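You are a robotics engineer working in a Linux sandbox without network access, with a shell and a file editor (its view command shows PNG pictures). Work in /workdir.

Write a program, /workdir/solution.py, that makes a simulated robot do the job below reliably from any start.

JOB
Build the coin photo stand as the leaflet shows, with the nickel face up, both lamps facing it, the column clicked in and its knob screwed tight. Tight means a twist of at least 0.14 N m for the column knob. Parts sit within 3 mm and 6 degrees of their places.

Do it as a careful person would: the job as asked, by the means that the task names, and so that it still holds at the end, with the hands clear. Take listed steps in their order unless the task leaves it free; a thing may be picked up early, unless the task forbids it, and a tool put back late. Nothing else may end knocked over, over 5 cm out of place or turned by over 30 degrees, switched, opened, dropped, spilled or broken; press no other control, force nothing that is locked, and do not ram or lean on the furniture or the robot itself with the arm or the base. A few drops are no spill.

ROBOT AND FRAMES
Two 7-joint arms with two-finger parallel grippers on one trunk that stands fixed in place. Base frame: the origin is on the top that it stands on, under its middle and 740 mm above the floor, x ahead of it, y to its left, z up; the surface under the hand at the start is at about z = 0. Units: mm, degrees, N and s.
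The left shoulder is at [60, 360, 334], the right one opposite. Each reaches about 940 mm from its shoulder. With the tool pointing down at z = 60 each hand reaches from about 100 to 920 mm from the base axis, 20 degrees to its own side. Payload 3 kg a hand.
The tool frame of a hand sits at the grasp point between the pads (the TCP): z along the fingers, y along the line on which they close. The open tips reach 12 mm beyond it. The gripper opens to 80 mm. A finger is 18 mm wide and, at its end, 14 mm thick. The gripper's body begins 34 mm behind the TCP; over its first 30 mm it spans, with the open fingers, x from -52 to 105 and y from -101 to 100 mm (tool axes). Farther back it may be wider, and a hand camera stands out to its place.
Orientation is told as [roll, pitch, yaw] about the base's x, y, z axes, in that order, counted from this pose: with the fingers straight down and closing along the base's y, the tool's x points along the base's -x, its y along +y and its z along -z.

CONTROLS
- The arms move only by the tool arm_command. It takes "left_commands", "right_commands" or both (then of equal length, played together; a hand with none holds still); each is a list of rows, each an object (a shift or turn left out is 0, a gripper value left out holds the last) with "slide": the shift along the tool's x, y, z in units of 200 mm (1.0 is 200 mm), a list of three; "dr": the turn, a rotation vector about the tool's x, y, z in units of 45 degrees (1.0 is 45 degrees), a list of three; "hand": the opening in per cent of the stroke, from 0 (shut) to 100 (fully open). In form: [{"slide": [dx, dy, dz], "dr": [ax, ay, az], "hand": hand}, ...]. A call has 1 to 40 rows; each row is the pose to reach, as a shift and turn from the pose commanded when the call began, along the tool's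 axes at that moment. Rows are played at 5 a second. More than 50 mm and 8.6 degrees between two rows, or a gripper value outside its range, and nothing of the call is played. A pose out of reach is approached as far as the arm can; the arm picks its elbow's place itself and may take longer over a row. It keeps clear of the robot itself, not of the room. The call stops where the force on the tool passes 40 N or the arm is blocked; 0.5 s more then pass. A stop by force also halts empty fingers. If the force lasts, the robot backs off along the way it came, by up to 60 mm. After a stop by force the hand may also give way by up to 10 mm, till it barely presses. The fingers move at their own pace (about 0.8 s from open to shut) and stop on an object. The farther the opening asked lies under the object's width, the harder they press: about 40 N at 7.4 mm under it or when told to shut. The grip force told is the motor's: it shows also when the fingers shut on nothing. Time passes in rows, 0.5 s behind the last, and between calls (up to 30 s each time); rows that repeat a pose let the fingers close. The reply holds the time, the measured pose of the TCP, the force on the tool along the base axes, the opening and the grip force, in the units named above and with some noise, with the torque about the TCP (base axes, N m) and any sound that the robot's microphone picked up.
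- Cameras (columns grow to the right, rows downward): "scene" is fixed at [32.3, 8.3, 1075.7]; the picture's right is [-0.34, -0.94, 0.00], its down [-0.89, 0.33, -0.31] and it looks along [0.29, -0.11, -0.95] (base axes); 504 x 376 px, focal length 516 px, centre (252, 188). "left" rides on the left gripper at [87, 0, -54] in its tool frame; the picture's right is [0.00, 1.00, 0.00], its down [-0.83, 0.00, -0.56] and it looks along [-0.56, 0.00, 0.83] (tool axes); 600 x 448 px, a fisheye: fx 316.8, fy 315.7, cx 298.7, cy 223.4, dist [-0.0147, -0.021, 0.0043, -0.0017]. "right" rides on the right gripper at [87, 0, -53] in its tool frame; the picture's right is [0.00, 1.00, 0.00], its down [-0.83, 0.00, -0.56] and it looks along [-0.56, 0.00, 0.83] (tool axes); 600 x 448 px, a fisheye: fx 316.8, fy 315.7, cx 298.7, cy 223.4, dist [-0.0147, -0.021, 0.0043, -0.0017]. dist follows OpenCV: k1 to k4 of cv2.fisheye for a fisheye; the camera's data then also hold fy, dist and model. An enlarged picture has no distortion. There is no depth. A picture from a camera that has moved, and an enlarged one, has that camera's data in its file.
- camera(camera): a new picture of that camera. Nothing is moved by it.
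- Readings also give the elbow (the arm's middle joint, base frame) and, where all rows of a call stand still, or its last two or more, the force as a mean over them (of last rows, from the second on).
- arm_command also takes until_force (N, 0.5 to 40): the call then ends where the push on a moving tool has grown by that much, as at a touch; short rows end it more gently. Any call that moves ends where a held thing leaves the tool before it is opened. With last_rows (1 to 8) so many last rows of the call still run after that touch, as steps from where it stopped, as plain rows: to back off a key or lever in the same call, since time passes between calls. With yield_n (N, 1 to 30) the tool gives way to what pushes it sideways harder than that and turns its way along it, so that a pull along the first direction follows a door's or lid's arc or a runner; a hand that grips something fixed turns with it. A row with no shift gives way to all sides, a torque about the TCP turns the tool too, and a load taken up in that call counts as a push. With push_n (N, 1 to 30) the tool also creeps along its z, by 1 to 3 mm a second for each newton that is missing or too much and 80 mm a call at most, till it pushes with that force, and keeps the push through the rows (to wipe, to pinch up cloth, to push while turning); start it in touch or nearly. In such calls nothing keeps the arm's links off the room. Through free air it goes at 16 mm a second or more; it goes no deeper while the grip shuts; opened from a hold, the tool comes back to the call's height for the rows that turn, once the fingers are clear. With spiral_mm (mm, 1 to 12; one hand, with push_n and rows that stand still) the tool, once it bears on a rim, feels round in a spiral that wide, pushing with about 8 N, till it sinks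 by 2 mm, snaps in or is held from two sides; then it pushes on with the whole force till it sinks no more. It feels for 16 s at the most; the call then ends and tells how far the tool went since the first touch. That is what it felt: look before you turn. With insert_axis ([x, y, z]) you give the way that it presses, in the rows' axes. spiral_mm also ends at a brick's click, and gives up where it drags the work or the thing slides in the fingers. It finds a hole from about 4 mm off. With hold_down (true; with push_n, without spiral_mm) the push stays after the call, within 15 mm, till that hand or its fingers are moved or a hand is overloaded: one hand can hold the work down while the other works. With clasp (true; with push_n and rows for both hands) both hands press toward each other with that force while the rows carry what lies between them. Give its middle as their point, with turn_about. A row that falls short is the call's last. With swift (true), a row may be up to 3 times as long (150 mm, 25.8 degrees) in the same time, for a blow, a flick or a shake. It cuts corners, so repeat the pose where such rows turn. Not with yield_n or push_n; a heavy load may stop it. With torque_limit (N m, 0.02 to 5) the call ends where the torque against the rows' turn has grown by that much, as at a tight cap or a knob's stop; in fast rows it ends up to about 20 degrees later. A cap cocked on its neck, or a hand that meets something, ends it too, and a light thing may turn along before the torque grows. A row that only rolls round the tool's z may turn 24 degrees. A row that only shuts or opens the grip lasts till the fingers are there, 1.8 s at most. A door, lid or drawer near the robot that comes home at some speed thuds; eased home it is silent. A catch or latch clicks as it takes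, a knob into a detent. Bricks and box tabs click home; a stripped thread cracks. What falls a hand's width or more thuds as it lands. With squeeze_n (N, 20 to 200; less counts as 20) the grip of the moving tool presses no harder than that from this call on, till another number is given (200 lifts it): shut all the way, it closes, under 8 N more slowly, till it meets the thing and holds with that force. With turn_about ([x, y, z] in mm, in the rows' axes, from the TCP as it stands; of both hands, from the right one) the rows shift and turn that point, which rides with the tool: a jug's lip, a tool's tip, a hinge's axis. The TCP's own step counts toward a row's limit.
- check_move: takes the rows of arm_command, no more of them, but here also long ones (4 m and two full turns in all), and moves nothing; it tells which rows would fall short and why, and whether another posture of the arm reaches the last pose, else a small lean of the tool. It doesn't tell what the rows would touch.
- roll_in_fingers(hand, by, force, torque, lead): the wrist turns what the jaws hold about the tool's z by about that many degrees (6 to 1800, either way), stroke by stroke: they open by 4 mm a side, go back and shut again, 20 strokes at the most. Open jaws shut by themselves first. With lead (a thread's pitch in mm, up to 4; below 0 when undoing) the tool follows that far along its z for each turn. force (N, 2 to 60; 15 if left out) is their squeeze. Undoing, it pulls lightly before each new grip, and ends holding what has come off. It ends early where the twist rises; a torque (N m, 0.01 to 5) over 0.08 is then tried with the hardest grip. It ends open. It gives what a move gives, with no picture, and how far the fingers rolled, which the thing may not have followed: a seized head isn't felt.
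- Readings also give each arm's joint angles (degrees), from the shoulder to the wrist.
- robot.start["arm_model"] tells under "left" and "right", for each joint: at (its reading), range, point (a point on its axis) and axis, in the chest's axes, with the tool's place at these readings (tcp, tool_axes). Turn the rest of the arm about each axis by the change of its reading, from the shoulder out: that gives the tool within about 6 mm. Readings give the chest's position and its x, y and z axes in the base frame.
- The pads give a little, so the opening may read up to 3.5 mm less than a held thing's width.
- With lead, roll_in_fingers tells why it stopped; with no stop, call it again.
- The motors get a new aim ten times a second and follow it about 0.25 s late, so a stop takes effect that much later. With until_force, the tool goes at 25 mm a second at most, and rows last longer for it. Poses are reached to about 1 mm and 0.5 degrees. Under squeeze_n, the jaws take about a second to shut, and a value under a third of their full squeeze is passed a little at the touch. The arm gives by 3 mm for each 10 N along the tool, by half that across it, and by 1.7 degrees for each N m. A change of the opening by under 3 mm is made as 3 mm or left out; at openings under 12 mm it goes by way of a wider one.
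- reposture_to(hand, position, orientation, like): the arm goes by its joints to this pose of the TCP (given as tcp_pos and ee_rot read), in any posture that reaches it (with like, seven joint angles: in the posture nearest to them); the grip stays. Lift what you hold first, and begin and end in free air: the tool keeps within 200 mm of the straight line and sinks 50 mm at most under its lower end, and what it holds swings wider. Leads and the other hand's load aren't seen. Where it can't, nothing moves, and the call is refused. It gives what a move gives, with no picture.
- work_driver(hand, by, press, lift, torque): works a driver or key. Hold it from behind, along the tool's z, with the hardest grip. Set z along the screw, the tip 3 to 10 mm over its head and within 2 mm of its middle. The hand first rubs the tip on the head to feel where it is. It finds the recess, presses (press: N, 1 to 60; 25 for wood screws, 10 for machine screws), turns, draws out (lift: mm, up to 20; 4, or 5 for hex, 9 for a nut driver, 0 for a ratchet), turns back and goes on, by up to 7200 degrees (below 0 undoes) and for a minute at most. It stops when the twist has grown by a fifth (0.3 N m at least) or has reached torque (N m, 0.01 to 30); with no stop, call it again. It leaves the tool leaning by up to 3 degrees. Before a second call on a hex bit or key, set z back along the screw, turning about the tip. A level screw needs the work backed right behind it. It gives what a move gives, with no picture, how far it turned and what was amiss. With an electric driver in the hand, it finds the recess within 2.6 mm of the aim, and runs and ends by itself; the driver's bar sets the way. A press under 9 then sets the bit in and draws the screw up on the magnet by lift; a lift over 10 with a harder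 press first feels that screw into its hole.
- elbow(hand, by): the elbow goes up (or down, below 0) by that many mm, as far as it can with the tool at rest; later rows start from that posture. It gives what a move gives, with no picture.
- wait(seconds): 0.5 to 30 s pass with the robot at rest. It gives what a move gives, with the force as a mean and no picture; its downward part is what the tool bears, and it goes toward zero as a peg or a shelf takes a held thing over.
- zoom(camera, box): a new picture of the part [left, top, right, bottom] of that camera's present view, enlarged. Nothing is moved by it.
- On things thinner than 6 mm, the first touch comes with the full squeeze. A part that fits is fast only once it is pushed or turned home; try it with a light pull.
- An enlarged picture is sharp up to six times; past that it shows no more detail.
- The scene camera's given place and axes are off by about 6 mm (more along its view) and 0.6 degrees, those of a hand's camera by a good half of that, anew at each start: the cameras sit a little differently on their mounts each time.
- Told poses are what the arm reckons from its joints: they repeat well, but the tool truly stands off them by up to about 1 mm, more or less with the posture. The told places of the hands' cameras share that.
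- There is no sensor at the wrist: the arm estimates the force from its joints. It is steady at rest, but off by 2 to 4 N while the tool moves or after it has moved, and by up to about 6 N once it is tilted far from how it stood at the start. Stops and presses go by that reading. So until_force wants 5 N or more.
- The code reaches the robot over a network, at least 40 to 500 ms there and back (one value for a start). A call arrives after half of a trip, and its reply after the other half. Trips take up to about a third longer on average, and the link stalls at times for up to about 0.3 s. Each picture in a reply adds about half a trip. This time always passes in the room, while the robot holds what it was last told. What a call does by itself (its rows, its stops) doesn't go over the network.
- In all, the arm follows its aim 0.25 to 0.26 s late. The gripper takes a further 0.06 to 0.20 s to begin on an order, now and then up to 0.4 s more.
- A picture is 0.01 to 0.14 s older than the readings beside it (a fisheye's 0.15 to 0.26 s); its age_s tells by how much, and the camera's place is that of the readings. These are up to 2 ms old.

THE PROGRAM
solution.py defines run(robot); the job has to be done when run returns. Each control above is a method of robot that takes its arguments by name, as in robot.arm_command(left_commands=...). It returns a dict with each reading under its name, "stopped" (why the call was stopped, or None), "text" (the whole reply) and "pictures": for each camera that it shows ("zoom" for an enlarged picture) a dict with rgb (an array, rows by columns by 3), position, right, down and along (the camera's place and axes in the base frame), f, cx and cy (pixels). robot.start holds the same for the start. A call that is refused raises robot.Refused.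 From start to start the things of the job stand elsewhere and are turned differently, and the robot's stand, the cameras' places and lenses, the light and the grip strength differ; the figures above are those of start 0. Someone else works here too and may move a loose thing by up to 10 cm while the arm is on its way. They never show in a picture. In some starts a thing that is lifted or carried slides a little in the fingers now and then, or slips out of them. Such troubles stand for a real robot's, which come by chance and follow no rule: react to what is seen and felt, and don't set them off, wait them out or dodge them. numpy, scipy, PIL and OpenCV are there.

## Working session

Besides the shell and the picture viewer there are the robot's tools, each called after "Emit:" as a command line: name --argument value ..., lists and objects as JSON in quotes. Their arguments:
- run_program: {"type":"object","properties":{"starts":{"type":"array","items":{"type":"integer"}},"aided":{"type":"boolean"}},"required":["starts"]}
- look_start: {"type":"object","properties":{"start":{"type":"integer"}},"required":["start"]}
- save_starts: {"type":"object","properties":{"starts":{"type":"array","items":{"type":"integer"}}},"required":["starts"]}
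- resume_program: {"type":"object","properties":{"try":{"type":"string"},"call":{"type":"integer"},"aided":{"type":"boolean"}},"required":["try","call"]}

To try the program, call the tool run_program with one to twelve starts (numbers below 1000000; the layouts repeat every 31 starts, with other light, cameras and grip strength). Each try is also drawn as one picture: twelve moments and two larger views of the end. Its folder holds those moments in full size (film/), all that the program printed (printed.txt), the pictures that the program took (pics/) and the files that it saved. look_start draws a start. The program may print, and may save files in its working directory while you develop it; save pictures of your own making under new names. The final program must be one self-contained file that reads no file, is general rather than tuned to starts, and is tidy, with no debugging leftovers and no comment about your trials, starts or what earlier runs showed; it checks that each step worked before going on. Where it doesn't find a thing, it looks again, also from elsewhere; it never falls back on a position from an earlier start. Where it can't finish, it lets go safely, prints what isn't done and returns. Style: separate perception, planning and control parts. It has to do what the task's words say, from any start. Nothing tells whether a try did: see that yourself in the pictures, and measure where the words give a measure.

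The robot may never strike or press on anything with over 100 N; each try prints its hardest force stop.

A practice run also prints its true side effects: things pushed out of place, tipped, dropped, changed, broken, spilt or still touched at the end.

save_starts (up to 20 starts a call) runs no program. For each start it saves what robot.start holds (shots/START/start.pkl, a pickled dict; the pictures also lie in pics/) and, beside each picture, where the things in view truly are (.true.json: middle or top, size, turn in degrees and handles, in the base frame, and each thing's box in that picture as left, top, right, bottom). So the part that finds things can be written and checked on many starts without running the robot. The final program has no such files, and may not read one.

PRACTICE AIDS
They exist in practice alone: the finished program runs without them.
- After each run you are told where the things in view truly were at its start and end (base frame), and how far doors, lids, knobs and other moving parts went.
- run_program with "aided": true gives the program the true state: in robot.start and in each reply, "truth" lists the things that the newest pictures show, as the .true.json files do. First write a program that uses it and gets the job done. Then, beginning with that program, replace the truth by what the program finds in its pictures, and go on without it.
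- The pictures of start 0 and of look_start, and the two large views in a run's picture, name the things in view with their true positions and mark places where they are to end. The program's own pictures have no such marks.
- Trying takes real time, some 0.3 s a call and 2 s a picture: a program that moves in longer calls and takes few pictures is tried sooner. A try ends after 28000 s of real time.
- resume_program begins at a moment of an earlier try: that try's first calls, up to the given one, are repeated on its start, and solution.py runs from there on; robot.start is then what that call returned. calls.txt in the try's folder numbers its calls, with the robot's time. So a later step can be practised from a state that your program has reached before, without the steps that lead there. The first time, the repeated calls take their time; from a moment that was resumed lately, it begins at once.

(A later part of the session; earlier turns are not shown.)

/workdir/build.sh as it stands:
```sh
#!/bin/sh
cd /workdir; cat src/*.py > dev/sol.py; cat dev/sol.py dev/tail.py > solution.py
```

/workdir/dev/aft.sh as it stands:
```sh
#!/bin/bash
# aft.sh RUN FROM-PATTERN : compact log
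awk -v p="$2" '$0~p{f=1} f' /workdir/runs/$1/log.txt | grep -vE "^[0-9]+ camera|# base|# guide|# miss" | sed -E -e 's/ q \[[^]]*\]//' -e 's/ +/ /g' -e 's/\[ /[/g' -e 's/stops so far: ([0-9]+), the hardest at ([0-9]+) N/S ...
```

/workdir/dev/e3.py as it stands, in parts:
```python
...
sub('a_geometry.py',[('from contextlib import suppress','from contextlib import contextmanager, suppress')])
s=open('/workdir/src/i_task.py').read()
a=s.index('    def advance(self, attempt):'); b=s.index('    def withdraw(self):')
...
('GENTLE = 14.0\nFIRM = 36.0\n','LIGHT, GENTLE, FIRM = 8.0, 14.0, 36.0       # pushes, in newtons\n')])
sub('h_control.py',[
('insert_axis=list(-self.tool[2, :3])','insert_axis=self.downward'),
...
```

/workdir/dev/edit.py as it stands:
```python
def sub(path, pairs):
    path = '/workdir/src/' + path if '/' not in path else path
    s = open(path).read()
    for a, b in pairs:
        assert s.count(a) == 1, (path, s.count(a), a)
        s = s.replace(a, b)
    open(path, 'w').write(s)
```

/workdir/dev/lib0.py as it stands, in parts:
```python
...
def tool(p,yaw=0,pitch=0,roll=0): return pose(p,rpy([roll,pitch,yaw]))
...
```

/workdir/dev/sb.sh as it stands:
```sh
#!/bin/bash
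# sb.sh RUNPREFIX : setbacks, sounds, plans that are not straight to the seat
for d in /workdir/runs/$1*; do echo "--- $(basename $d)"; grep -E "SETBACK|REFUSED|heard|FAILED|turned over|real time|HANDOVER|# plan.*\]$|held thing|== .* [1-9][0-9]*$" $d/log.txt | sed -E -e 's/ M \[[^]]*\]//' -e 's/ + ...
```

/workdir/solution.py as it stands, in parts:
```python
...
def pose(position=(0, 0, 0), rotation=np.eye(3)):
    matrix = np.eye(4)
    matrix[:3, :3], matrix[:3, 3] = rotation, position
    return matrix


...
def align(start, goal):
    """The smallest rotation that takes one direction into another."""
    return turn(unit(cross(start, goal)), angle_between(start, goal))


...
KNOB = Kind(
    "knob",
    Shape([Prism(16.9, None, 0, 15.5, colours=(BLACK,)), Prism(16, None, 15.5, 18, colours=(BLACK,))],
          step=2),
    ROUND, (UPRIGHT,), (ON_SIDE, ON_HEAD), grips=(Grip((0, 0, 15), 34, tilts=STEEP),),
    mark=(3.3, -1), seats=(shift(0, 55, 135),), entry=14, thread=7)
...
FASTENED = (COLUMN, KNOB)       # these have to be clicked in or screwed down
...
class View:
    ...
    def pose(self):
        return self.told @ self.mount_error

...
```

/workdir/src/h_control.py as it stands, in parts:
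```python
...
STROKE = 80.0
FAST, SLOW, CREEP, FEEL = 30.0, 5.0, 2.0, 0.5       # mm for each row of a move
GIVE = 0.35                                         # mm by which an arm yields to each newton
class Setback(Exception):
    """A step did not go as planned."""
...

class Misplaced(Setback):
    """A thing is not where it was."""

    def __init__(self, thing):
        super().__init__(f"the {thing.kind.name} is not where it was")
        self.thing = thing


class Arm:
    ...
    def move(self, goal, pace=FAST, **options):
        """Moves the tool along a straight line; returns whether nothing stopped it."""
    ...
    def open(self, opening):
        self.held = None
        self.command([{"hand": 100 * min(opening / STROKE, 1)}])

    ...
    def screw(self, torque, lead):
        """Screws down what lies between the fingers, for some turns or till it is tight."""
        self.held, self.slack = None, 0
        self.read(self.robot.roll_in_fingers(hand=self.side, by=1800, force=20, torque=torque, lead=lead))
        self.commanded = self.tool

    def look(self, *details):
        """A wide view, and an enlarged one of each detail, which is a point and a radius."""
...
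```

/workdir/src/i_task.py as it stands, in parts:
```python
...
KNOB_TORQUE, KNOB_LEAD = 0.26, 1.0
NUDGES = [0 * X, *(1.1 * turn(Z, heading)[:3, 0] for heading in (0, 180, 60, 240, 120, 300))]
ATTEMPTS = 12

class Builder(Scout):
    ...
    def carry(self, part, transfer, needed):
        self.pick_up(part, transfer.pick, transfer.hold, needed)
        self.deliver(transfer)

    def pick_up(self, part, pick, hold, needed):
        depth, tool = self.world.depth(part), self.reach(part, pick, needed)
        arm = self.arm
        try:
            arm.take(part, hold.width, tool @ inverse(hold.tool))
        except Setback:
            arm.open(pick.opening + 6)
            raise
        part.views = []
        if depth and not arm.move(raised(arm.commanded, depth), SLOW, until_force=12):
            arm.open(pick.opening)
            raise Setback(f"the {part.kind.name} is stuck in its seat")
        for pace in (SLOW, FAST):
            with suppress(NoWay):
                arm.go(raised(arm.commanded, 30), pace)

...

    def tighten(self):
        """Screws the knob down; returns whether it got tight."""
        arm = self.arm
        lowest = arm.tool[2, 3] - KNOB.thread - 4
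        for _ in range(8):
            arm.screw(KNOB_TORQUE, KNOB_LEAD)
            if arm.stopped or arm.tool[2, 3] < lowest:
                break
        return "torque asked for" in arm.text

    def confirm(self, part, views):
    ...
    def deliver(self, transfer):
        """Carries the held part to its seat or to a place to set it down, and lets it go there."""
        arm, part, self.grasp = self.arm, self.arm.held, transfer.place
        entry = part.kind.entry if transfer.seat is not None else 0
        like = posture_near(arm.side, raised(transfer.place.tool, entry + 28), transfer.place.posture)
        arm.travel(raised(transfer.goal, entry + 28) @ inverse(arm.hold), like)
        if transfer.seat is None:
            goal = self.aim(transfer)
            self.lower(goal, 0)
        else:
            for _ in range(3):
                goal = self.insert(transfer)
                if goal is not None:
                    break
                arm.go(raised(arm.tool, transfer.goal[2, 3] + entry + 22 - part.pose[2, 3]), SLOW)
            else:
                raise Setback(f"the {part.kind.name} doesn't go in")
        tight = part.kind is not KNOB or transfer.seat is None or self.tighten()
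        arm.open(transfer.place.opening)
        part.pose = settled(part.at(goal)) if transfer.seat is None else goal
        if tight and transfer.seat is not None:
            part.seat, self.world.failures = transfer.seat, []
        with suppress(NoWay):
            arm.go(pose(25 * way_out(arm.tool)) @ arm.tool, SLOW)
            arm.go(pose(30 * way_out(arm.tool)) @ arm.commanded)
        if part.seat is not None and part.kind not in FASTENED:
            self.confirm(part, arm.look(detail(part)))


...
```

```bash
cd /workdir && dev/sb.sh 040_start18; dev/sb.sh 040_start19; dev/sb.sh 040_start20; dev/sb.sh 040_start51; grep -h " roll " runs/04*/log.txt runs/039*/log.txt runs/035*/log.txt runs/034*/log.txt | cut -c1-520
```

```text
--- 040_start18
 # plan [219.06 307.07 10.92] [-0.34 0. 0.94] right 11.16 11.7 15.0 [ 550. -340. 0.]
 # == nickel capsule 1
 # SETBACK the diffuser tube is not where it was
 # == diffuser tube 1
 # plan [291.85 286.35 16.33] [-0.91 -0.42 0. ] right 14.99 23.39 75.0 [ 549.9 -339.83 0. ]
 # == lamp 1
 # SETBACK the lamp is not where it was
 # == lamp 1
447 t753 arm_ l heard: snap
465 t782 arm_ l the held thing left
 # SETBACK the spacer is not where it was
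 # == spacer 1
 # plan [ 347.63 -453.95 19.1 ] [ 0.04 -1. 0.09] right 17.81 24.03 75.0 [ 550. -340. 0.]
 # == macro camera 1
634 t1219 arm_ r the held thing left
 # SETBACK the macro camera is not where it was
 # == macro camera 2
 # plan [ 618.28 -371.42 19.44] [ 0.9 -0.42 0.09] right 9.98 23.25 75.0 [ 550. -340. 0.]
 # == macro camera 3
698 t1338 repo r the held thing left
 # SETBACK the macro camera is not where it was
 # == macro camera 4
 # plan [ 620.3 -309.01 19.6 ] [ 0.98 -0.15 0.09] right 31.14 13.94 10.0 [ 590.35 -340. 16. ]
726 t1396 arm_ r the held thing left
 # SETBACK the macro camera is not where it was
 # == macro camera 5
 # plan [ 636.22 -272.93 19.43] [ 0.96 -0.25 0.09] right 57.0 DRAG [ -0. -45. 0.]
 # == macro camera 6
 # SETBACK the macro camera is not where it was
 # == macro camera 7
 # plan [ 627.61 -332.51 19.07] [ 0.91 -0.41 0.09] right 17.81 8.43 10.0 [ 590.35 -340. 16. ]
 # == macro camera 8
 # plan [ 553.08 -339.82 19.16] [-1. 0.01 0.09] left 39.99 12.39 45.0 [550. 320. 0.]
 # == macro camera 9
 # real time 1802.92 cpu 265.37
--- 040_start19
 # plan [215.31 246.82 9.68] [-0.34 -0.01 0.94] right 4.86 6.29 15.0 [ 570. -360. 0.]
 # == nickel capsule 1
 # SETBACK the diffuser tube is not where it was
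 # == diffuser tube 1
 # plan [392.98 353.46 7.94] [-0.41 0.91 -0. ] left 0.0 21.04 0.0 [550. 264. 8.4]
 # == lamp 1
 # plan [550.11 299.79 8.05] [ 0. 1. -0.] left 45.0 13.58 45.0 [550.17 300.1 0. ]
 # == lamp 2
 # plan [316.65 378.15 17.34] [-0.57 0.82 0. ] left 45.0 16.1 45.0 [550.1 299.83 0. ]
 # == lamp 1
442 t600 arm_ l heard: snap
 # plan [ 265.35 -394. 17.1 ] [ 0. -0. 1.] left 15.0 8.08 15.0 [550. 300. 0.]
 # == knob 1
574 t772 repo l the held thing left
 # SETBACK the knob is not where it was
 # == knob 2
 # plan [536.09 218.61 16.83] [ 0.35 -0.94 0. ] left 45.01 HANDOVER
 # == knob 3
 # real time 1393.37 cpu 138.03
--- 040_start20
 # plan [223.45 266.76 12.11] [-0.49 -0.01 0.87] right 19.29 29.6 45.0 [310. 120. 8.]
 # == nickel capsule 1
337 t557 arm_ l heard: snap
 # plan [ 467.69 -277.22 21.63] [ 0.16 0.99 -0.05] left 3.7 2.93 15.0 [526.2 151.02 16. ]
 # == spacer 1
 # plan [550.04 181.2 15.91] [ 0.64 0.77 -0. ] left 45.0 10.79 45.0 [550. 180. 0.]
 # == spacer 2
 # SETBACK the knob is not where it was
 # == knob 1
 # turned over knob
 # real time 1325.38 cpu 159.01
--- 040_start51
 # plan [223.58 267.01 12.79] [-0.48 -0.01 0.88] right 19.49 27.88 45.0 [310. 120. 8.]
 # == nickel capsule 1
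343 t559 arm_ l heard: snap
 # plan [ 467.04 -276.82 20.83] [ 0.16 0.99 -0.05] left 4.04 3.24 15.0 [556.21 236.98 16. ]
 # == spacer 1
 # plan [550.52 200.31 15.79] [-0.17 -0.99 -0. ] left 45.0 11.07 45.0 [550. 200. 0.]
 # == spacer 2
 # real time 1243.84 cpu 150.94
589 t870 roll l by=1800 force=20 torque=0.26 lead=1.0 [ 298.  -104.   151.2] [-0. -1. 69.] w 50.5 g 0.0 F [-2.6 -1.   1. ] M [ 0.02 -0.27 -0.07]   stops so far: 1, the hardest at 40 N fingers rolled: 1090.0 strokes: 7
590 t941 roll l by=1800 force=20 torque=0.26 lead=1.0 [ 296.2 -105.8  148.3] [  0.  -1. -14.] w 35.8 g 18.5 F [-1.9  0.2  1.3] M [ 0.03 -0.23  0.1 ]  STOP stops so far: 1, the hardest at 40 N fingers rolled: 540.0 strokes: 4 stopped: the grip shut on nothing
579 t1033 roll l by=1800 force=20 torque=0.26 lead=1.0 [354.4 -90.7 152.8] [-0. -0. 82.] w 49.7 g 0.0 F [ 0.7 -1.1 -0.9] M [-0.11 -0.06 -0.02]   fingers rolled: 1100.0 strokes: 7
580 t1095 roll l by=1800 force=20 torque=0.26 lead=1.0 [354.3 -90.6 149.7] [-0.  1. 81.] w 50.7 g 0.1 F [0.4 0.2 0.4] M [-0.2   0.07  0.1 ]   fingers rolled: 900.0 strokes: 6
581 t1121 roll l by=1800 force=20 torque=0.26 lead=1.0 [354.  -90.7 149.3] [  0.   1. 160.] w 50.7 g 0.0 F [ 1.   0.8 -0.5] M [-0.13  0.05  0.06]  STOP fingers rolled: 135.0 strokes: 3 stopped: the twist at the wrist rose to the torque asked for
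675 t982 roll r by=1800 force=20 torque=0.26 lead=1.0 [ 286.7 -112.3  153.7] [  0.  -0. -96.] w 50.5 g 0.1 F [ 2.4 -0.6  0.4] M [-0.01  0.2   0.14]   fingers rolled: 1160.0 strokes: 7
676 t1048 roll r by=1800 force=20 torque=0.26 lead=1.0 [ 286.7 -111.8  151.3] [  0.  -0. -96.] w 50.5 g 0.1 F [ 2.8  0.1 -0.6] M [-0.17  0.18  0.04]   fingers rolled: 900.0 strokes: 6
677 t1073 roll r by=1800 force=20 torque=0.26 lead=1.0 [ 286.4 -112.2  150.9] [-0. -0. 39.] w 49.7 g 0.1 F [2.9 1.2 1.8] M [-0.28  0.28  0.09]  STOP fingers rolled: 87.0 strokes: 3 stopped: the twist at the wrist rose to the torque asked for
545 t964 roll l by=1800 force=20 torque=0.26 lead=1.0 [406.8 -50.1 153.6] [ 0. -0. 81.] w 51.5 g 0.1 F [-0.2  1.   0.8] M [-0.06  0.18 -0.01]   fingers rolled: 1180.0 strokes: 7
546 t1030 roll l by=1800 force=20 torque=0.26 lead=1.0 [406.9 -49.8 151.2] [ 0.  0. 81.] w 51.3 g 0.1 F [0.4 1.9 0.9] M [-0.05  0.22  0.12]   fingers rolled: 900.0 strokes: 6
547 t1057 roll l by=1800 force=20 torque=0.26 lead=1.0 [407.  -49.5 151.2] [   0.    0. -148.] w 51.3 g 0.1 F [0.3 2.2 0.7] M [-0.17  0.12 -0.1 ]  STOP fingers rolled: 98.0 strokes: 3 stopped: the twist at the wrist rose to the torque asked for
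521 t901 roll l by=1800 force=20 torque=0.26 lead=1.0 [406.6 -50.  153.9] [  0.  -0. 112.] w 51.3 g 0.0 F [-0.1 -1.2  0. ] M [-0.04 -0.08  0.07]   fingers rolled: 970.0 strokes: 6
522 t963 roll l by=1800 force=20 torque=0.26 lead=1.0 [406.3 -50.1 152. ] [-0. -0. 81.] w 51.3 g 0.1 F [ 1.9  1.3 -1.1] M [-0.25  0.19  0.15]   fingers rolled: 930.0 strokes: 6
523 t999 roll l by=1800 force=20 torque=0.26 lead=1.0 [406.1 -50.1 151.2] [   0.    1. -131.] w 51.6 g 0.0 F [0.3 0.5 0.1] M [-0.21  0.18  0.03]  STOP fingers rolled: 260.0 strokes: 4 stopped: the twist at the wrist rose to the torque asked for
488 t727 roll l by=1800 force=20 torque=0.26 lead=1.0 [397.3 104.1 153. ] [ -0.  -0. 136.] w 50.5 g 0.1 F [-0.5 -0.3  0.9] M [ 0.07 -0.02 -0.01]   fingers rolled: 1170.0 strokes: 7
489 t789 roll l by=1800 force=20 torque=0.26 lead=1.0 [398.4 103.1 149.7] [  0.   0. 136.] w 50.5 g 0.0 F [-0.9  0.3  0.2] M [-0.07  0.12  0.14]   fingers rolled: 900.0 strokes: 6
490 t813 roll l by=1800 force=20 torque=0.26 lead=1.0 [397.8 103.5 149.2] [  0.  -0. -78.] w 50.2 g 0.0 F [ 0.  -0.3  0.7] M [ 0.01 -0.01  0.24]  STOP fingers rolled: 87.0 strokes: 3 stopped: the twist at the wrist rose to the torque asked for
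496 t734 roll l by=1800 force=20 torque=0.26 lead=1.0 [284.8  90.  154.1] [ -1.   0. 136.] w 51.0 g 0.1 F [-0.4 -1.6  0.1] M [ 0.12  0.18 -0.23]   fingers rolled: 1060.0 strokes: 7
497 t797 roll l by=1800 force=20 torque=0.26 lead=1.0 [285.   90.2 151.2] [  1.   0. 115.] w 50.7 g 0.0 F [ 0.4 -0.3 -0.9] M [-0.04  0.13 -0.19]   fingers rolled: 920.0 strokes: 6
498 t823 roll l by=1800 force=20 torque=0.26 lead=1.0 [285.5  90.1 150.3] [  0.  -0. 176.] w 50.0 g 0.1 F [-0.2 -1.   0.1] M [-0.01 -0.06 -0.05]  STOP fingers rolled: 135.0 strokes: 3 stopped: the twist at the wrist rose to the torque asked for
425 t607 roll l by=1800 force=20 torque=0.26 lead=1.0 [324.9  12.  155.2] [  0.  -0. 125.] w 51.4 g 0.0 F [1.5 0.  1.4] M [-0.06  0.18  0.09]   fingers rolled: 1050.0 strokes: 7
426 t673 roll l by=1800 force=20 torque=0.26 lead=1.0 [324.1  13.  151.8] [  1.   0. 125.] w 51.4 g 0.0 F [ 1.9 -1.6  1. ] M [0.13 0.21 0.1 ]   fingers rolled: 900.0 strokes: 6
427 t709 roll l by=1800 force=20 torque=0.26 lead=1.0 [324.9  11.8 150.5] [ -1.   0. -42.] w 51.6 g 0.1 F [2.3 0.  0.7] M [-0.13  0.26  0.16]  STOP fingers rolled: 208.0 strokes: 4 stopped: the twist at the wrist rose to the torque asked for
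526 t862 roll l by=1800 force=20 torque=0.26 lead=1.0 [ 341.7 -120.2  152.1] [-0.  1. 79.] w 50.6 g 0.0 F [ 0.3 -1.1  0.8] M [ 0.11  0.07 -0.02]   fingers rolled: 1110.0 strokes: 7
527 t925 roll l by=1800 force=20 torque=0.26 lead=1.0 [ 341.7 -120.1  150.9] [ 0.  1. 78.] w 50.6 g 0.0 F [ 0.  -2.6  1.3] M [ 0.31  0.05 -0.04]   fingers rolled: 900.0 strokes: 6
528 t951 roll l by=1800 force=20 torque=0.26 lead=1.0 [ 341.9 -119.9  150.6] [  1.   0. 162.] w 50.6 g 0.0 F [-0.3 -1.4 -0.5] M [ 0.18 -0.13  0.04]  STOP fingers rolled: 135.0 strokes: 3 stopped: the twist at the wrist rose to the torque asked for
555 t759 roll l by=1800 force=20 torque=0.26 lead=1.0 [ 234.3 -158.8  154.3] [-0.  1. 62.] w 51.3 g 0.1 F [ 0.2  1.8 -0.8] M [-0.15 -0.08 -0.33]   fingers rolled: 1020.0 strokes: 7
556 t823 roll l by=1800 force=20 torque=0.26 lead=1.0 [ 234.2 -158.9  151.7] [-0.  1. 62.] w 51.3 g 0.1 F [-0.2  1.8 -0.7] M [-0.25 -0.14 -0.19]   fingers rolled: 900.0 strokes: 6
557 t859 roll l by=1800 force=20 torque=0.26 lead=1.0 [ 233.7 -159.6  151.2] [   0.   -0. -131.] w 51.6 g 0.0 F [ 0.   1.8 -0.6] M [-0.22 -0.04 -0.3 ]  STOP fingers rolled: 234.0 strokes: 4 stopped: the twist at the wrist rose to the torque asked for
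515 t694 roll r by=1800 force=20 torque=0.26 lead=1.0 [ 419.9 -143.4  154.3] [ -0.   0. -65.] w 51.2 g 0.0 F [ 0.4  0.1 -1.3] M [-0.05 -0.17 -0.11]   fingers rolled: 960.0 strokes: 6
516 t759 roll r by=1800 force=20 torque=0.26 lead=1.0 [ 419.9 -144.2  151.9] [ -0.   0. -65.] w 51.2 g 0.1 F [ 1.6  1.4 -1.8] M [-0.09  0.21 -0.06]   fingers rolled: 900.0 strokes: 6
517 t796 roll r by=1800 force=20 torque=0.26 lead=1.0 [ 420.  -144.2  150.5] [ 0.  0. 42.] w 51.8 g 0.1 F [ 0.9 -1.1 -0.8] M [ 0.05 -0.11  0.04]  STOP fingers rolled: 286.0 strokes: 4 stopped: the twist at the wrist rose to the torque asked for
512 t742 roll r by=1800 force=20 torque=0.26 lead=1.0 [432.2  43.2 155.3] [ -0.  -0. -52.] w 51.1 g 0.1 F [ 1.7 -1.9  0.8] M [ 0.1   0.15 -0.2 ]   fingers rolled: 950.0 strokes: 6
513 t807 roll r by=1800 force=20 torque=0.26 lead=1.0 [432.7  42.9 152.3] [  0.   0. -52.] w 51.1 g 0.0 F [ 2.  -0.9 -0.1] M [ 0.    0.18 -0.09]   fingers rolled: 900.0 strokes: 6
514 t845 roll r by=1800 force=20 torque=0.26 lead=1.0 [432.5  42.4 150.8] [ 0. -0. 48.] w 51.5 g 0.1 F [ 1.8 -1.1 -1.3] M [0.06 0.11 0.05]  STOP fingers rolled: 297.0 strokes: 4 stopped: the twist at the wrist rose to the torque asked for
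449 t602 roll l by=1800 force=20 torque=0.26 lead=1.0 [299.   35.8 153.9] [  0.  -0. 122.] w 51.1 g 0.1 F [-2.1  0.2  3.6] M [ 0.08 -0.31 -0.14]   fingers rolled: 1130.0 strokes: 7
450 t666 roll l by=1800 force=20 torque=0.26 lead=1.0 [299.3  35.5 150.7] [ -1.   0. 121.] w 51.5 g 0.1 F [-2.   0.3  2.7] M [-0.03 -0.23 -0.14]   fingers rolled: 900.0 strokes: 6
451 t692 roll l by=1800 force=20 torque=0.26 lead=1.0 [299.6  35.5 150.4] [   0.    1. -132.] w 51.7 g 0.0 F [-0.7  0.2  2.4] M [ 0.02  0.2  -0.13]  STOP fingers rolled: 111.0 strokes: 3 stopped: the twist at the wrist rose to the torque asked for
516 t954 roll l by=1800 force=20 torque=0.26 lead=1.0 [317.2  32.  153.5] [ -0.   0. 122.] w 51.2 g 0.1 F [-1.4 -0.1 -2.3] M [ 0.28 -0.5  -0.02]   fingers rolled: 960.0 strokes: 6
517 t1018 roll l by=1800 force=20 torque=0.26 lead=1.0 [317.6  31.8 150.6] [  1.   1. 122.] w 50.9 g 0.1 F [-3.3  1.4 -1.4] M [ 0.13 -0.74  0.03]   fingers rolled: 900.0 strokes: 6
518 t1056 roll l by=1800 force=20 torque=0.26 lead=1.0 [317.7  32.5 149.7] [  -0.   -1. -128.] w 50.6 g 0.0 F [-3.5 -1.2 -0.2] M [ 0.22 -0.63  0.11]  STOP fingers rolled: 286.0 strokes: 4 stopped: the twist at the wrist rose to the torque asked for
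704 t1251 roll l by=1800 force=20 torque=0.26 lead=1.0 [435.7  66.2 154.4] [-0.  0. 92.] w 50.8 g 0.0 F [-0.2  0.9 -1. ] M [-0.18  0.01 -0.15]   fingers rolled: 1170.0 strokes: 7
705 t1316 roll l by=1800 force=20 torque=0.26 lead=1.0 [436.   67.3 151.8] [-0.  0. 91.] w 50.4 g 0.0 F [-0.6  0.4 -3.4] M [-0.07 -0.05  0.01]   fingers rolled: 900.0 strokes: 6
706 t1340 roll l by=1800 force=20 torque=0.26 lead=1.0 [435.9  66.7 152.2] [   0.   -0. -130.] w 50.0 g 0.1 F [-0.4  2.3 -4. ] M [-0.26 -0.06 -0.06]  STOP fingers rolled: 87.0 strokes: 3 stopped: the twist at the wrist rose to the torque asked for
564 t917 roll r by=1800 force=20 torque=0.26 lead=1.0 [417.1 -73.1 152.6] [ -0.   0. -59.] w 51.4 g 0.1 F [-1.   0.2 -1.9] M [ 0.08 -0.16 -0.14]   fingers rolled: 1140.0 strokes: 7
565 t980 roll r by=1800 force=20 torque=0.26 lead=1.0 [416.9 -72.2 149.3] [  1.  -0. -59.] w 51.4 g 0.1 F [ 0.8 -1.6 -1.8] M [0.28 0.02 0.03]   fingers rolled: 900.0 strokes: 6
566 t1007 roll r by=1800 force=20 torque=0.26 lead=1.0 [417.3 -72.7 148.9] [-0. -1. 42.] w 51.4 g 0.0 F [ 1.5 -0.1 -2. ] M [ 0.05  0.14 -0.01]  STOP fingers rolled: 125.0 strokes: 3 stopped: the twist at the wrist rose to the torque asked for
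522 t783 roll r by=1800 force=20 torque=0.26 lead=1.0 [253.4   7.5 153.1] [ -0.  -0. -39.] w 49.8 g 0.1 F [-1.   1.1 -2.6] M [-0.22 -0.22 -0.14]   fingers rolled: 1120.0 strokes: 7
523 t849 roll r by=1800 force=20 torque=0.26 lead=1.0 [253.7   7.6 150. ] [ -1.  -1. -40.] w 50.5 g 0.0 F [-1.5  0.2 -2.4] M [-0.01 -0.25 -0.09]   fingers rolled: 900.0 strokes: 6
524 t876 roll r by=1800 force=20 torque=0.26 lead=1.0 [254.1   7.8 148.8] [ 0.  1. 61.] w 50.5 g 0.0 F [ 0.5  0.8 -1.3] M [-0.23  0.03 -0.08]  STOP fingers rolled: 135.0 strokes: 3 stopped: the twist at the wrist rose to the torque asked for
471 t716 roll l by=1800 force=20 torque=0.26 lead=1.0 [284.8  78.8 154.4] [ -0.   0. 128.] w 50.6 g 0.1 F [0.9 0.1 0.2] M [ 0.01 -0.14 -0.02]   fingers rolled: 1080.0 strokes: 7
472 t783 roll l by=1800 force=20 torque=0.26 lead=1.0 [284.6  78.7 151.9] [ -0.   0. 117.] w 50.6 g 0.0 F [ 0.4  0.1 -0.1] M [ 0.02 -0.02  0.06]   fingers rolled: 910.0 strokes: 6
473 t810 roll l by=1800 force=20 torque=0.26 lead=1.0 [284.3  78.7 151.2] [   0.    0. -169.] w 50.6 g 0.0 F [1.2 0.6 1.5] M [-0.07 -0.05  0.19]  STOP fingers rolled: 135.0 strokes: 3 stopped: the twist at the wrist rose to the torque asked for
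```

```bash
cd /workdir && W=260 dev/aft.sh 040_start16 "== camera arm 0" | awk '/== knob 0/{exit} {print}' | grep -v " repo " | head -70; grep -n -m1 "hardest" runs/040_start16/log.txt | cut -c1-400
```

```text
 # == camera arm 0
 # inspect 0.79 [0.28 -0.26 -0.38]
 # inspect 0.83 [0.33 -0.97 -0.15]
 # plan [389.85 -203.86 14.11] [0. 0.19 0.98] left 0.78 8.51 0.03 seat
424 t582 arm_ l n1 [389.3 -180.2 145.1] [-0. -12. -90.] w 57.5 g 0.0 F [-1.4 -1.1 1.3] M [0.14 0. 0.04] S1:40
 # inspect 0.81 [0.18 -0.13 -0.43]
430 t588 arm_ l n2 [367.9 -204.6 43.8] [1. -0. 180.] w 57.5 g 0.1 F [-0.4 -1.4 2.9] M [0.21 -0.05 0.08] S1:40
431 t590 arm_ l n5 il_force=10 [368.3 -205.2 20.5] [1. 0. 180.] w 57.2 g 0.0 F [-0.7 0.7 5.2] M [-0.08 0.04 0.09] S1:40
432 t592 arm_ l n4 queeze_n=40.0 [368. -205.3 20.6] [1. 0. 180.] w 46.0 g 28.9 F [-0.8 -1.1 4.6] M [0. 0.05 0.12] S1:40
433 t594 arm_ l n6 [367.6 -204.4 48.9] [1. 0. 180.] w 46.0 g 28.9 F [-0.7 -1.2 -1.8] M [0.23 -0.06 -0.01] S1:40
434 t594 arm_ l n1 [367.4 -204.3 79.1] [1. 0. 180.] w 46.0 g 28.7 F [-0.5 -0.2 0.1] M [0.12 -0.1 -0.01] S1:40
 # SETBACK the camera arm is not where it was
 # == camera arm 1
436 t598 arm_ l n8 [367.4 -205.5 172.4] [1. 0. 180.] w 0.0 g 21.7 F [0. 0. 1.3] M [0.03 -0.08 -0.15] S1:40
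 # found camera arm 0.95 [390.22 -190.7 10.6 ] [0. 0. 1.]
 # inspect 0.89 [0.6 -0.41 -0.73]
 # plan [390.39 -190.93 10.38] [0. 0. 1.] left 0.02 4.59 0.0 [550. 160. 0.]
453 t630 arm_ l n1 [366.1 -190.3 141.4] [0. -12. 0.] w 57.0 g 0.0 F [0.4 -0.2 2.9] M [0.11 0.12 -0.08] S1:40
 # inspect 0.82 [0.39 0.28 -0.54]
458 t634 arm_ l n2 [407.6 -193.2 46.6] [0. 0. -8.] w 57.0 g 0.0 F [-2.1 -1.2 2.6] M [0.17 -0.12 0.18] S1:40
459 t636 arm_ l n5 il_force=10 [407.7 -193. 21.6] [0. 0. -8.] w 57.0 g 0.1 F [-1.3 -0.7 3.5] M [0.02 -0.15 0.01] S1:40
460 t637 arm_ l n4 queeze_n=40.0 [407.7 -193. 21.6] [0. 0. -8.] w 43.5 g 29.2 F [-1.7 -0.3 5.1] M [0.09 0.04 -0.02] S1:40
461 t639 arm_ l n7 [408.1 -193. 51.5] [0. 0. -8.] w 43.5 g 28.8 F [-1.2 -1.5 -0.1] M [0.16 -0.18 0.06] S1:40
462 t640 arm_ l n2 [407.5 -193. 81.1] [0. 0. -8.] w 43.5 g 29.0 F [0. -0.4 0.8] M [0.12 -0.02 0.04] S1:40
 # held 0.89 [0.4 0.85 1.25 -0.09 -4.42 -0.07]
471 t653 arm_ l n5 [561.3 174.1 28. ] [0. 5. 52.] w 43.5 g 28.7 F [-0.9 -1. 1.9] M [0.1 -0.08 0.09] S1:40
472 t655 arm_ l n7 il_force=9 [562.4 174. 22.2] [0. 4. 52.] w 43.5 g 29.2 F [-0.7 -1.3 3.4] M [0.12 -0.03 0. ] STOP S1:40
 # down [0.34 -0.23 -0.69 -0. 0.01 0.02]
474 t657 arm_ l n1 [561.2 174. 22. ] [0. 4. 52.] w 57.5 g 0.0 F [-0.7 -1.4 2.7] M [0.23 -0.02 0.05] S1:40
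475 t658 arm_ l n5 [561.1 173.9 46.8] [0. 4. 52.] w 57.5 g 0.1 F [-1. -1.1 0.3] M [0.18 -0.03 -0.05] S1:40
476 t659 arm_ l n1 [560.8 174.2 76.4] [0. 4. 52.] w 57.5 g 0.0 F [-0.8 -0.5 1.9] M [0.18 -0.09 0.01] S1:40
 # == camera arm 2
 # inspect 0.79 [0.5 0.28 -0.18]
 # plan [550.5 160.28 9.82] [-0. 0. 1.] left 0.01 2.23 0.03 seat
483 t666 arm_ l n1 [529.5 148.5 141.4] [-0. -12. 30.] w 57.5 g 0.1 F [-0.2 -1.2 2.9] M [0.18 -0.05 0.15] S1:40
 # inspect 0.86 [-0.51 -0.82 -0.05]
490 t675 arm_ l n1 [537. 142.8 40.7] [0. 0. -128.] w 57.5 g 0.0 F [-0.3 -0.7 3. ] M [0.15 -0.05 0.09] S1:40
491 t677 arm_ l n5 il_force=10 [536.8 143.2 15.9] [0. 0. -128.] w 57.5 g 0.0 F [-1.1 0. 3.3] M [-0.01 -0.21 0.08] S1:40
492 t679 arm_ l n4 queeze_n=40.0 [536.6 143.2 15. ] [0. 0. -128.] w 44.0 g 28.9 F [-1. 0.2 3. ] M [0.01 -0.24 0.18] S1:40
493 t681 arm_ l n7 [536.2 143.2 44.9] [0. 0. -128.] w 44.0 g 29.4 F [-0.9 0.3 -0.3] M [0.06 -0.07 0.03] S1:40
494 t682 arm_ l n1 [536.4 143.1 75.7] [0. 0. -128.] w 44.0 g 29.1 F [-0.3 -0.2 0.4] M [0.08 -0.13 -0.02] S1:40
 # held 0.86 [-0.44 -0.15 0.37 0.41 -0.07 -0.04]
503 t693 arm_ l n4 [301.1 -85. 160.4] [0. 0. -101.] w 44.0 g 28.7 F [-0.6 -1.3 1.7] M [0.06 -0.06 0.15] S1:40
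 # held 0.87 [-0.28 0.04 0.3 0.08 0.07 -0. ]
508 t697 arm_ l n1 [301.2 -85.4 157.1] [0. 0. -101.] w 44.0 g 29.0 F [-0.4 -0.9 2. ] M [0.04 -0.05 0.12] S1:40
509 t700 arm_ l n9 il_force=9 [301.1 -86.1 140.4] [0. 0. -101.] w 44.0 g 29.1 F [-0.7 -0.8 1.8] M [0.09 -0.14 0.16] S1:40
510 t701 arm_ l n5 il_force=11 [301.2 -86. 130. ] [0. 0. -101.] w 44.0 g 28.5 F [-1.2 -1. 2.9] M [0.16 -0.03 0.12] STOP S1:40
 # down [0.08 0.3 -0.93 -0.09 -0.06 0.17]
512 t704 arm_ l n1 [301. -84.7 130.1] [0. 0. -101.] w 57.0 g 0.1 F [-0.8 -1.3 2.5] M [0.22 -0.12 0.04] S1:40
513 t706 arm_ l n6 [300.7 -84.7 155.5] [0. 0. -101.] w 57.0 g 0.1 F [-0.7 -1. 0.6] M [0.18 -0.03 -0.05] S1:40
514 t707 arm_ l n1 [300.6 -83.6 184.8] [0. 0. -100.] w 57.0 g 0.0 F [-0.6 -1. 1.2] M [0.1 -0.16 -0.03] S1:40
 # seated 0.82 [0.31 0.78 -2.03 2.68 -0.17 -0.06]
194:206 t305 arm_ l commands=9 il_force=9 [312.3 -28.1  50.8] [  0.  -0. -71.] w 28.5 g 22.6 F [-1.3 -1.7  3.7] M [0.05 0.01 0.04]  STOP stops so far: 1, the hardest at 40 N stopped in row 7 (left hand): the force on the tool passed its limit at 40 N (the readings are from after the stop); the commanded pose is now the measured one
```

```bash
cd /workdir && W=230 dev/aft.sh 040_start18 "== macro camera 0" | awk '/== macro camera 5/{exit} {print}' | grep -vE " repo .* g 0\.[0-9] " | head -120
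```

```text
 # == macro camera 0
 # inspect 0.7 [-0.6 0.25 0.46]
 # plan [347.63 -453.95 19.1 ] [0.04 -1. 0.09] right 17.81 24.03 75.0 [550. -340. 0.]
595 t1159 arm_ r n1 [358.5 -459.3 132.3] [0. -12. 150.] w 53.0 g 0.1 F [-0.6 1. -0.4] M [0.07 -0.02 0.14] 
 # inspect 0.75 [0.57 1. 0.09]
601 t1167 arm_ r n1 [358. -478.7 54.7] [15. -9. 89.] w 53.0 g 0.1 F [-0.4 0.2 0.5] M [-0.24 -0.03 0.17] 
602 t1169 arm_ r n5 il_force=10 [351.8 -478.7 31.3] [15. -9. 89.] w 53.0 g 0.0 F [0.1 -0.1 1.5] M [0.1 -0.08 0.25] 
603 t1171 arm_ r n4 queeze_n=40.0 [351.8 -478.5 31.4] [15. -9. 89.] w 39.0 g 25.0 F [0.2 -0.1 1.5] M [0.12 -0.08 0.18] 
604 t1173 arm_ r n7 [351.3 -478.4 60.9] [15. -9. 89.] w 39.0 g 24.8 F [-0.5 -0.3 -2.1] M [-0.05 -0.05 0.11] 
605 t1175 arm_ r n2 [351.6 -478.5 91. ] [15. -9. 89.] w 39.0 g 25.1 F [-1.2 0.1 -2.7] M [-0.04 -0.05 0.09] 
606 t1178 repo r [434.8 -428.6 96.9] [39. 19. 9.] w 39.0 g 24.3 F [-0.5 -0.3 -0.7] M [0.05 -0.03 0.09] 
607 t1181 repo r [552.5 -349.2 153.5] [1. 75. -74.] w 39.0 g 25.1 F [-0.8 0.3 1. ] M [-0.18 0.25 -0.17] 
608 t1182 repo r [552.5 -349.4 93.2] [1. 75. -74.] w 39.0 g 24.7 F [-0.9 -0.2 2.4] M [-0.23 0.07 0.01] 
 # held 0.85 [-1.3 -0.55 0.28 0.02 -0.05 0.09]
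613 t1188 arm_ r n5 [553.2 -349.4 71.9] [1. 75. -74.] w 39.0 g 24.9 F [-0.1 1.1 1.4] M [-0.08 0.17 0.24] 
614 t1190 arm_ r n6 il_force=9 [553.1 -349. 66.7] [1. 75. -74.] w 39.0 g 25.0 F [-0.1 1.1 2.9] M [-0.01 0.3 -0.03] STOP 
 # down [-0.13 0.23 -0.7 0.05 -0.13 0.08]
616 t1193 arm_ r n1 [553.1 -349. 66.6] [1. 75. -74.] w 52.8 g 0.0 F [-0.1 1.4 2.3] M [-0.06 0.28 -0.02] 
617 t1195 arm_ r n5 [552.8 -348.9 91.6] [1. 75. -74.] w 52.8 g 0.1 F [-0.4 1.4 -0.3] M [0.25 0.31 -0.21] 
618 t1196 arm_ r n1 [553.3 -348.9 121.1] [1. 75. -74.] w 52.8 g 0.1 F [-1.1 0.9 0.5] M [0.16 0.23 -0.12] 
 # == macro camera 1
 # inspect 0.71 [0.8 0.71 -0.13]
 # plan [550.8 -339.29 40.37] [-0. -0. 1.] right 0.01 1.13 0.0 seat
625 t1206 arm_ r n1 [540.2 -345.8 154.7] [0. -12. 30.] w 52.8 g 0.1 F [-1.4 -0.1 1. ] M [0.05 -0.03 0.19] 
 # inspect 0.72 [0.56 -0.39 0.03]
630 t1212 arm_ r n1 [551.2 -339.6 89. ] [0. -0. 15.] w 52.8 g 0.1 F [-0.9 0.2 0.3] M [0.07 -0.12 0.11] 
631 t1214 arm_ r n5 il_force=10 [551.1 -339.9 64.1] [0. -0. 15.] w 52.8 g 0.1 F [-1.2 0.5 1.2] M [0.03 -0.05 0.13] 
632 t1216 arm_ r n4 queeze_n=40.0 [550.9 -339.9 63.8] [0. -0. 15.] w 39.8 g 24.8 F [-1.8 0.8 -0.2] M [0.02 -0.07 0.12] 
633 t1218 arm_ r n6 [550.8 -339.6 94.2] [0. -0. 15.] w 39.8 g 25.2 F [0.2 -0.7 -2.6] M [0.17 -0.05 0.12] 
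634 t1219 arm_ r n2 [550.9 -339.5 123.7] [0. -0. 15.] w 0.0 g 19.6 F [-0.6 0.1 -2.8] M [-0.02 -0.03 0.03] STOP stopped in row 2 (right hand): the held thing left the tool; the commanded pose is now the measured one
 # SETBACK the macro camera is not where it was
 # == macro camera 2
635 t1221 arm_ r n1 [551. -339.5 123.5] [0. -0. 15.] w 29.9 g 0.1 F [-0.6 0.1 -2.5] M [-0.05 -0.06 0.02] 
636 t1223 arm_ r n8 [550.4 -339.6 163.3] [0. -0. 15.] w 29.9 g 0.1 F [-1.2 1.2 -1.9] M [-0.07 -0.24 0.02] 
 # found macro camera 0.55 [618.04 -371.27 19.42] [0.9 -0.42 0.1 ]
 # inspect 0.73 [0.49 -0.42 -0.19]
 # plan [618.28 -371.42 19.44] [0.9 -0.42 0.09] right 9.98 23.25 75.0 [550. -340. 0.]
654 t1264 arm_ r n1 [612. -361.2 133. ] [0. -12. -60.] w 53.0 g 0.1 F [0.3 0.4 0.2] M [0.14 0.02 0.29] 
 # inspect 0.74 [-1.43 1.27 -0.01]
663 t1280 arm_ r n1 [639.4 -380.5 47.1] [0. -10. 155.] w 53.0 g 0.1 F [-1.7 -0.5 1.2] M [-0.02 -0.17 0.14] 
664 t1282 arm_ r n5 il_force=10 [639.3 -380.6 22. ] [0. -10. 155.] w 53.0 g 0.1 F [-0.4 0.2 1.8] M [0.06 -0.09 0.11] 
665 t1284 arm_ r n4 queeze_n=40.0 [639.3 -380.5 22.1] [0. -10. 156.] w 39.3 g 25.0 F [-0.5 0.2 1.5] M [0.09 -0.05 0.13] 
666 t1286 arm_ r n6 [639.3 -380.5 51.7] [0. -10. 156.] w 39.3 g 25.1 F [-0.1 -0.5 -2. ] M [0.14 0.11 0.09] 
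667 t1287 arm_ r n1 [639.1 -380.7 81.6] [0. -10. 156.] w 39.3 g 25.5 F [-0.1 1. -1.9] M [-0.06 0.04 0. ] 
668 t1291 repo r [564.8 -370.7 82.3] [41. -2. 36.] w 39.3 g 25.0 F [0. 0.2 -0.9] M [-0.02 0.06 0.13] 
669 t1295 repo r [549.9 -341.2 152.7] [1. 75. -74.] w 39.3 g 25.4 F [-1.7 1. -1. ] M [0.18 0.17 -0.28] 
670 t1297 repo r [549.8 -340. 92.1] [1. 75. -74.] w 39.3 g 24.6 F [-0.2 -0.1 1.8] M [-0.04 0.19 -0.03] 
 # held 0.87 [-0.54 -0.82 0.24 -0.01 0.09 -0.05]
675 t1303 arm_ r n5 [551. -339.4 69.3] [1. 75. -74.] w 39.3 g 24.6 F [-1.2 0. 3.2] M [-0.24 0.3 -0.07] 
676 t1306 arm_ r n7 il_force=9 [551.2 -340.3 63.9] [1. 75. -74.] w 39.3 g 25.4 F [-1.3 -0.3 3.7] M [-0.36 0.22 -0.09] STOP 
 # down [0.16 0.43 -0.64 0.05 0.24 0.01]
678 t1308 arm_ r n1 [551.2 -340.3 63.8] [1. 75. -74.] w 53.3 g 0.1 F [-0.9 -0.2 3. ] M [-0.33 0.2 -0.07] 
679 t1310 arm_ r n5 [550.9 -340.3 88.6] [1. 75. -74.] w 53.3 g 0.0 F [-1.1 0.4 -0.6] M [0.07 0.36 -0.19] 
680 t1312 arm_ r n1 [551.2 -340.5 118.4] [1. 75. -74.] w 53.3 g 0.1 F [-0.8 0.2 0.7] M [-0.1 0.21 -0.21] 
 # == macro camera 3
 # inspect 0.71 [1.55 0.23 -0.15]
 # plan [551.55 -339.77 40.35] [-0. -0. 1.] right 0.01 1.13 0.0 seat
687 t1321 arm_ r n1 [539.9 -345.7 154.4] [-0. -12. 30.] w 53.3 g 0.1 F [-1. -0.3 0.8] M [0.02 -0.05 0.14] 
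 # inspect 0.78 [-0.09 0.38 0.04]
692 t1328 arm_ r n1 [552. -339.8 88.7] [0. -0. 90.] w 53.3 g 0.1 F [-0.8 0.5 0.8] M [-0.13 -0.14 0.16] 
693 t1330 arm_ r n5 il_force=10 [551.3 -339.5 63.9] [0. -0. 90.] w 53.3 g 0.2 F [-1.2 0.3 0.6] M [-0.1 -0.25 0.16] 
694 t1332 arm_ r n4 queeze_n=40.0 [551.2 -339.5 63.8] [0. -0. 90.] w 39.8 g 24.8 F [-1.3 0.4 0.6] M [-0.11 -0.28 0.18] 
695 t1334 arm_ r n6 [551.3 -339.6 94.1] [0. -0. 90.] w 39.8 g 25.2 F [-0.7 1. -2.9] M [0.04 -0.1 0.09] 
696 t1335 arm_ r n1 [551.3 -339.6 124.1] [0. -0. 90.] w 39.8 g 25.4 F [-0.5 -0.2 -2.2] M [-0.03 -0.11 0.03] 
697 t1337 repo r [550.8 -339.4 253.6] [0. 0. 90.] w 39.8 g 25.3 F [-0.1 -0.3 -2.6] M [0.03 -0.08 -0.14] 
698 t1338 repo r [535.9 -271.2 250.4] [-0. 0. 89.] w 0.0 g 19.8 F [-0.5 -0.5 -0.6] M [0.12 -0.25 0.16] STOP heard: thud stopped (right hand): the held thing left the tool; the commanded pose is now the measured one
 # SETBACK the macro camera is not where it was
 # == macro camera 4
699 t1340 arm_ r n1 [536.7 -274.7 249.6] [-0. 0. 89.] w 29.9 g 0.0 F [-1. -0.7 -1.1] M [0.04 -0.15 0.16] 
700 t1342 arm_ r n8 [536.6 -275.1 290. ] [-0. 0. 89.] w 29.9 g 0.1 F [-0.9 -0.3 -1.5] M [0.02 -0.08 -0.07] 
 # found macro camera 0.57 [619.67 -309.1 19.44] [0.98 -0.15 0.09]
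 # inspect 0.75 [1.21 0.36 -0.09]
 # plan [620.3 -309.01 19.6 ] [0.98 -0.15 0.09] right 31.14 13.94 10.0 [590.35 -340. 16. ]
716 t1380 arm_ r n1 [609.8 -315.2 133.4] [0. -12. 30.] w 47.1 g 0.1 F [-1.5 -0.5 0. ] M [0.1 -0.14 0.25] 
 # inspect 0.82 [0.29 -0.02 -0.12]
723 t1390 arm_ r n1 [643.6 -330. 52.3] [30. 8. -1.] w 47.1 g 0.0 F [-0.1 -1.1 1.1] M [0.04 0.03 -0.1 ] 
724 t1392 arm_ r n5 il_force=10 [644.5 -317.7 30.7] [30. 8. -1.] w 47.1 g 0.1 F [-2.4 -2.7 1.9] M [0.17 -0.19 -0.22] 
725 t1394 arm_ r n4 queeze_n=40.0 [644.5 -317.8 30.2] [30. 8. -1.] w 39.0 g 24.8 F [-1.5 -1.6 0.2] M [0.24 -0.13 -0.11] 
726 t1396 arm_ r n7 [645.2 -317.6 54.3] [30. 8. -2.] w 0.0 g 18.2 F [-1.3 -0.8 -2.8] M [0.2 0.17 0.06] STOP stopped in row 6 (right hand): the held thing left the tool; the commanded pose is now the measured one
 # SETBACK the macro camera is not where it was
```

```bash
cd /workdir && cp -r src dev/src_bak_040 && cd dev && export OMP_NUM_THREADS=1 && python3 - <<'EOF'
from edit import sub
sub('h_control.py',[
('''30.0, 5.0, 2.0, 0.5 ''','''30.0, 5.0, 1.5, 0.5 '''),
('''class Misplaced(Setback):''','''class Stuck(Setback):
    """A part holds in its seat against a light pull."""


class Misplaced(Setback):'''),
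('''        """Screws down what lies between the fingers, for some turns or till it is tight."""''',
 '''        """Screws down what lies between the fingers by some turns; returns whether it took the torque."""'''),
('''torque=torque, lead=lead))
        self.commanded = self.tool
''','''torque=torque, lead=lead))
        self.commanded = self.tool
        return "torque asked for" in self.text
'''),
])
sub('i_task.py',[
('''ATTEMPTS = 12''','''ATTEMPTS = 20'''),
('''        self.pick_up(part, transfer.pick, transfer.hold, needed)
        self.deliver(transfer)
''','''        """Carries out a transfer; a part whose catch or thread has taken already is left in its seat."""
        try:
            self.pick_up(part, transfer.pick, transfer.hold, needed)
        except Stuck:
            if part.kind not in FASTENED or transfer.seat is None:
                raise
            self.finish(part, transfer, transfer.goal)
        else:
            self.deliver(transfer)
'''),
('''raise Setback(f"the {part.kind.name} is stuck in its seat")''','''raise Stuck(f"the {part.kind.name} is stuck in its seat")'''),
('''    def tighten(self):
        """Screws the knob down; returns whether it got tight."""
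        arm = self.arm
        lowest = arm.tool[2, 3] - KNOB.thread - 4
        for _ in range(8):
            arm.screw(KNOB_TORQUE, KNOB_LEAD)
            if arm.stopped or arm.tool[2, 3] < lowest:
                break
        return "torque asked for" in arm.text
''','''    def tighten(self, goal):
        """Screws the knob down, with the fingertips kept off what it clamps; returns whether it got tight."""
        arm = self.arm
        station = np.append(arm.tool[:2, 3], goal[2, 3] + 20)
        for _ in range(6):
            if arm.screw(KNOB_TORQUE, KNOB_LEAD):
                return True
            arm.open(50)
            arm.move(pose(station, (align(arm.tool[:3, 2], -Z) @ arm.tool)[:3, :3]), SLOW)
        return False
'''),
('''        tight = part.kind is not KNOB or transfer.seat is None or self.tighten()
''','''        self.finish(part, transfer, goal)

    def finish(self, part, transfer, goal):
        """Lets a part go at its goal, the knob once it is screwed down, and sees that it has stayed there."""
        arm = self.arm
        tight = part.kind is not KNOB or transfer.seat is None or self.tighten(goal)
'''),
])
EOF
cd ..; ./build.sh; python3 -m py_compile solution.py && echo ok; grep -h " roll " runs/0*/log.txt | grep -o "stopped: .*" | sort | uniq -c; cat dev/resume.py; sed -n 586,592p runs/040_start16/calls.txt | cut -c1-200
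```

```text
ok
      4 stopped: it has come off its thread and is still held
      1 stopped: the force on the tool passed its limit at 112 N (the readings are from after the stop); the commanded pose is now the measured one fingers rolled: 0.0 strokes: 0
      1 stopped: the force on the tool passed its limit at 273 N (the readings are from after the stop); the commanded pose is now the measured one fingers rolled: 0.0 strokes: 0
      1 stopped: the force on the tool passed its limit at 40 N (the readings are from after the stop); the commanded pose is now the measured one fingers rolled: -450.0 strokes: 4
     10 stopped: the force on the tool passed its limit at 40 N (the readings are from after the stop); the commanded pose is now the measured one fingers rolled: 0.0 strokes: 0
      1 stopped: the force on the tool passed its limit at 40 N (the readings are from after the stop); the commanded pose is now the measured one fingers rolled: 100.0 strokes: 2
      1 stopped: the force on the tool passed its limit at 40 N (the readings are from after the stop); the commanded pose is now the measured one fingers rolled: 11.0 strokes: 1
      1 stopped: the force on the tool passed its limit at 40 N (the readings are from after the stop); the commanded pose is now the measured one fingers rolled: 150.0 strokes: 2
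      1 stopped: the force on the tool passed its limit at 40 N (the readings are from after the stop); the commanded pose is now the measured one fingers rolled: 208.0 strokes: 4
      1 stopped: the force on the tool passed its limit at 40 N (the readings are from after the stop); the commanded pose is now the measured one fingers rolled: 31.0 strokes: 1
      1 stopped: the force on the tool passed its limit at 40 N (the readings are from after the stop); the commanded pose is now the measured one fingers rolled: 311.0 strokes: 3
      1 stopped: the force on the tool passed its limit at 40 N (the readings are from after the stop); the commanded pose is now the measured one fingers rolled: 60.0 strokes: 2
      1 stopped: the force on the tool passed its limit at 42 N (the readings are from after the stop); the commanded pose is now the measured one fingers rolled: 139.0 strokes: 2
      1 stopped: the force on the tool passed its limit at 43 N (the readings are from after the stop); the commanded pose is now the measured one fingers rolled: -60.0 strokes: 2
      1 stopped: the force on the tool passed its limit at 45 N (the readings are from after the stop); the commanded pose is now the measured one fingers rolled: 41.0 strokes: 1
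      1 stopped: the force on the tool passed its limit at 57 N (the readings are from after the stop); the commanded pose is now the measured one fingers rolled: 209.0 strokes: 6
      1 stopped: the force on the tool passed its limit at 64 N (the readings are from after the stop); the commanded pose is now the measured one fingers rolled: 0.0 strokes: 0
      1 stopped: the force on the tool passed its limit at 74 N (the readings are from after the stop); the commanded pose is now the measured one fingers rolled: 0.0 strokes: 0
      6 stopped: the grip shut on nothing
    330 stopped: the jaws are shut, and hold nothing
     74 stopped: the twist at the wrist rose to the torque asked for
# resume.py RUN CALL 'python body using self, w' [HELD side]: appends to solution.py the state of that moment
from vw import *
r,call,body=sys.argv[1],int(sys.argv[2]),sys.argv[3]
P=[e for e in load(r) if e[0]<=call+8]; e=P[-1]; wall=world_at_end(r).wall
err={h:[x for x in P if x[1]==h][-1][6].tolist() for h in SIDES}
code=f'''
def _setup(self):
    w=self.world; w.wall={float(wall)}; w.unexplored=[]; w.clicked=True
    K={{k.name:k for k in (*STEPS,BASE,LEAFLET,STAGE_BOARD,CAMERA_BOARD)}}
    for k,p,s in {[(k,np.round(p,6).tolist(),s) for k,p,s in e[5]]}:
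        t=Thing(K[k],np.array(p)); t.pose[:3,:3]=Rotation.from_matrix(t.pose[:3,:3]).as_matrix(); w.things.append(t)
        if s: t.seat=min(t.kind.seats,key=lambda x:np.abs(w.seat_pose(x)-t.pose)[:3,3].sum())
    for h,m in {err}.items(): self.arms[h].mount_error[:]=m
    self.arm=self.arms["{e[1]}"]
    {body}
Builder.explore=_setup
'''
os.system('cd /workdir && ./build.sh'); open('/workdir/solution.py','a').write(code)
586 803.0 s zoom
587 870.1 s roll_in_fingers
588 941.3 s roll_in_fingers
589 942.4 s arm_command
590 944.0 s arm_command
591 944.8 s arm_command
592 947.4 s reposture_to
```

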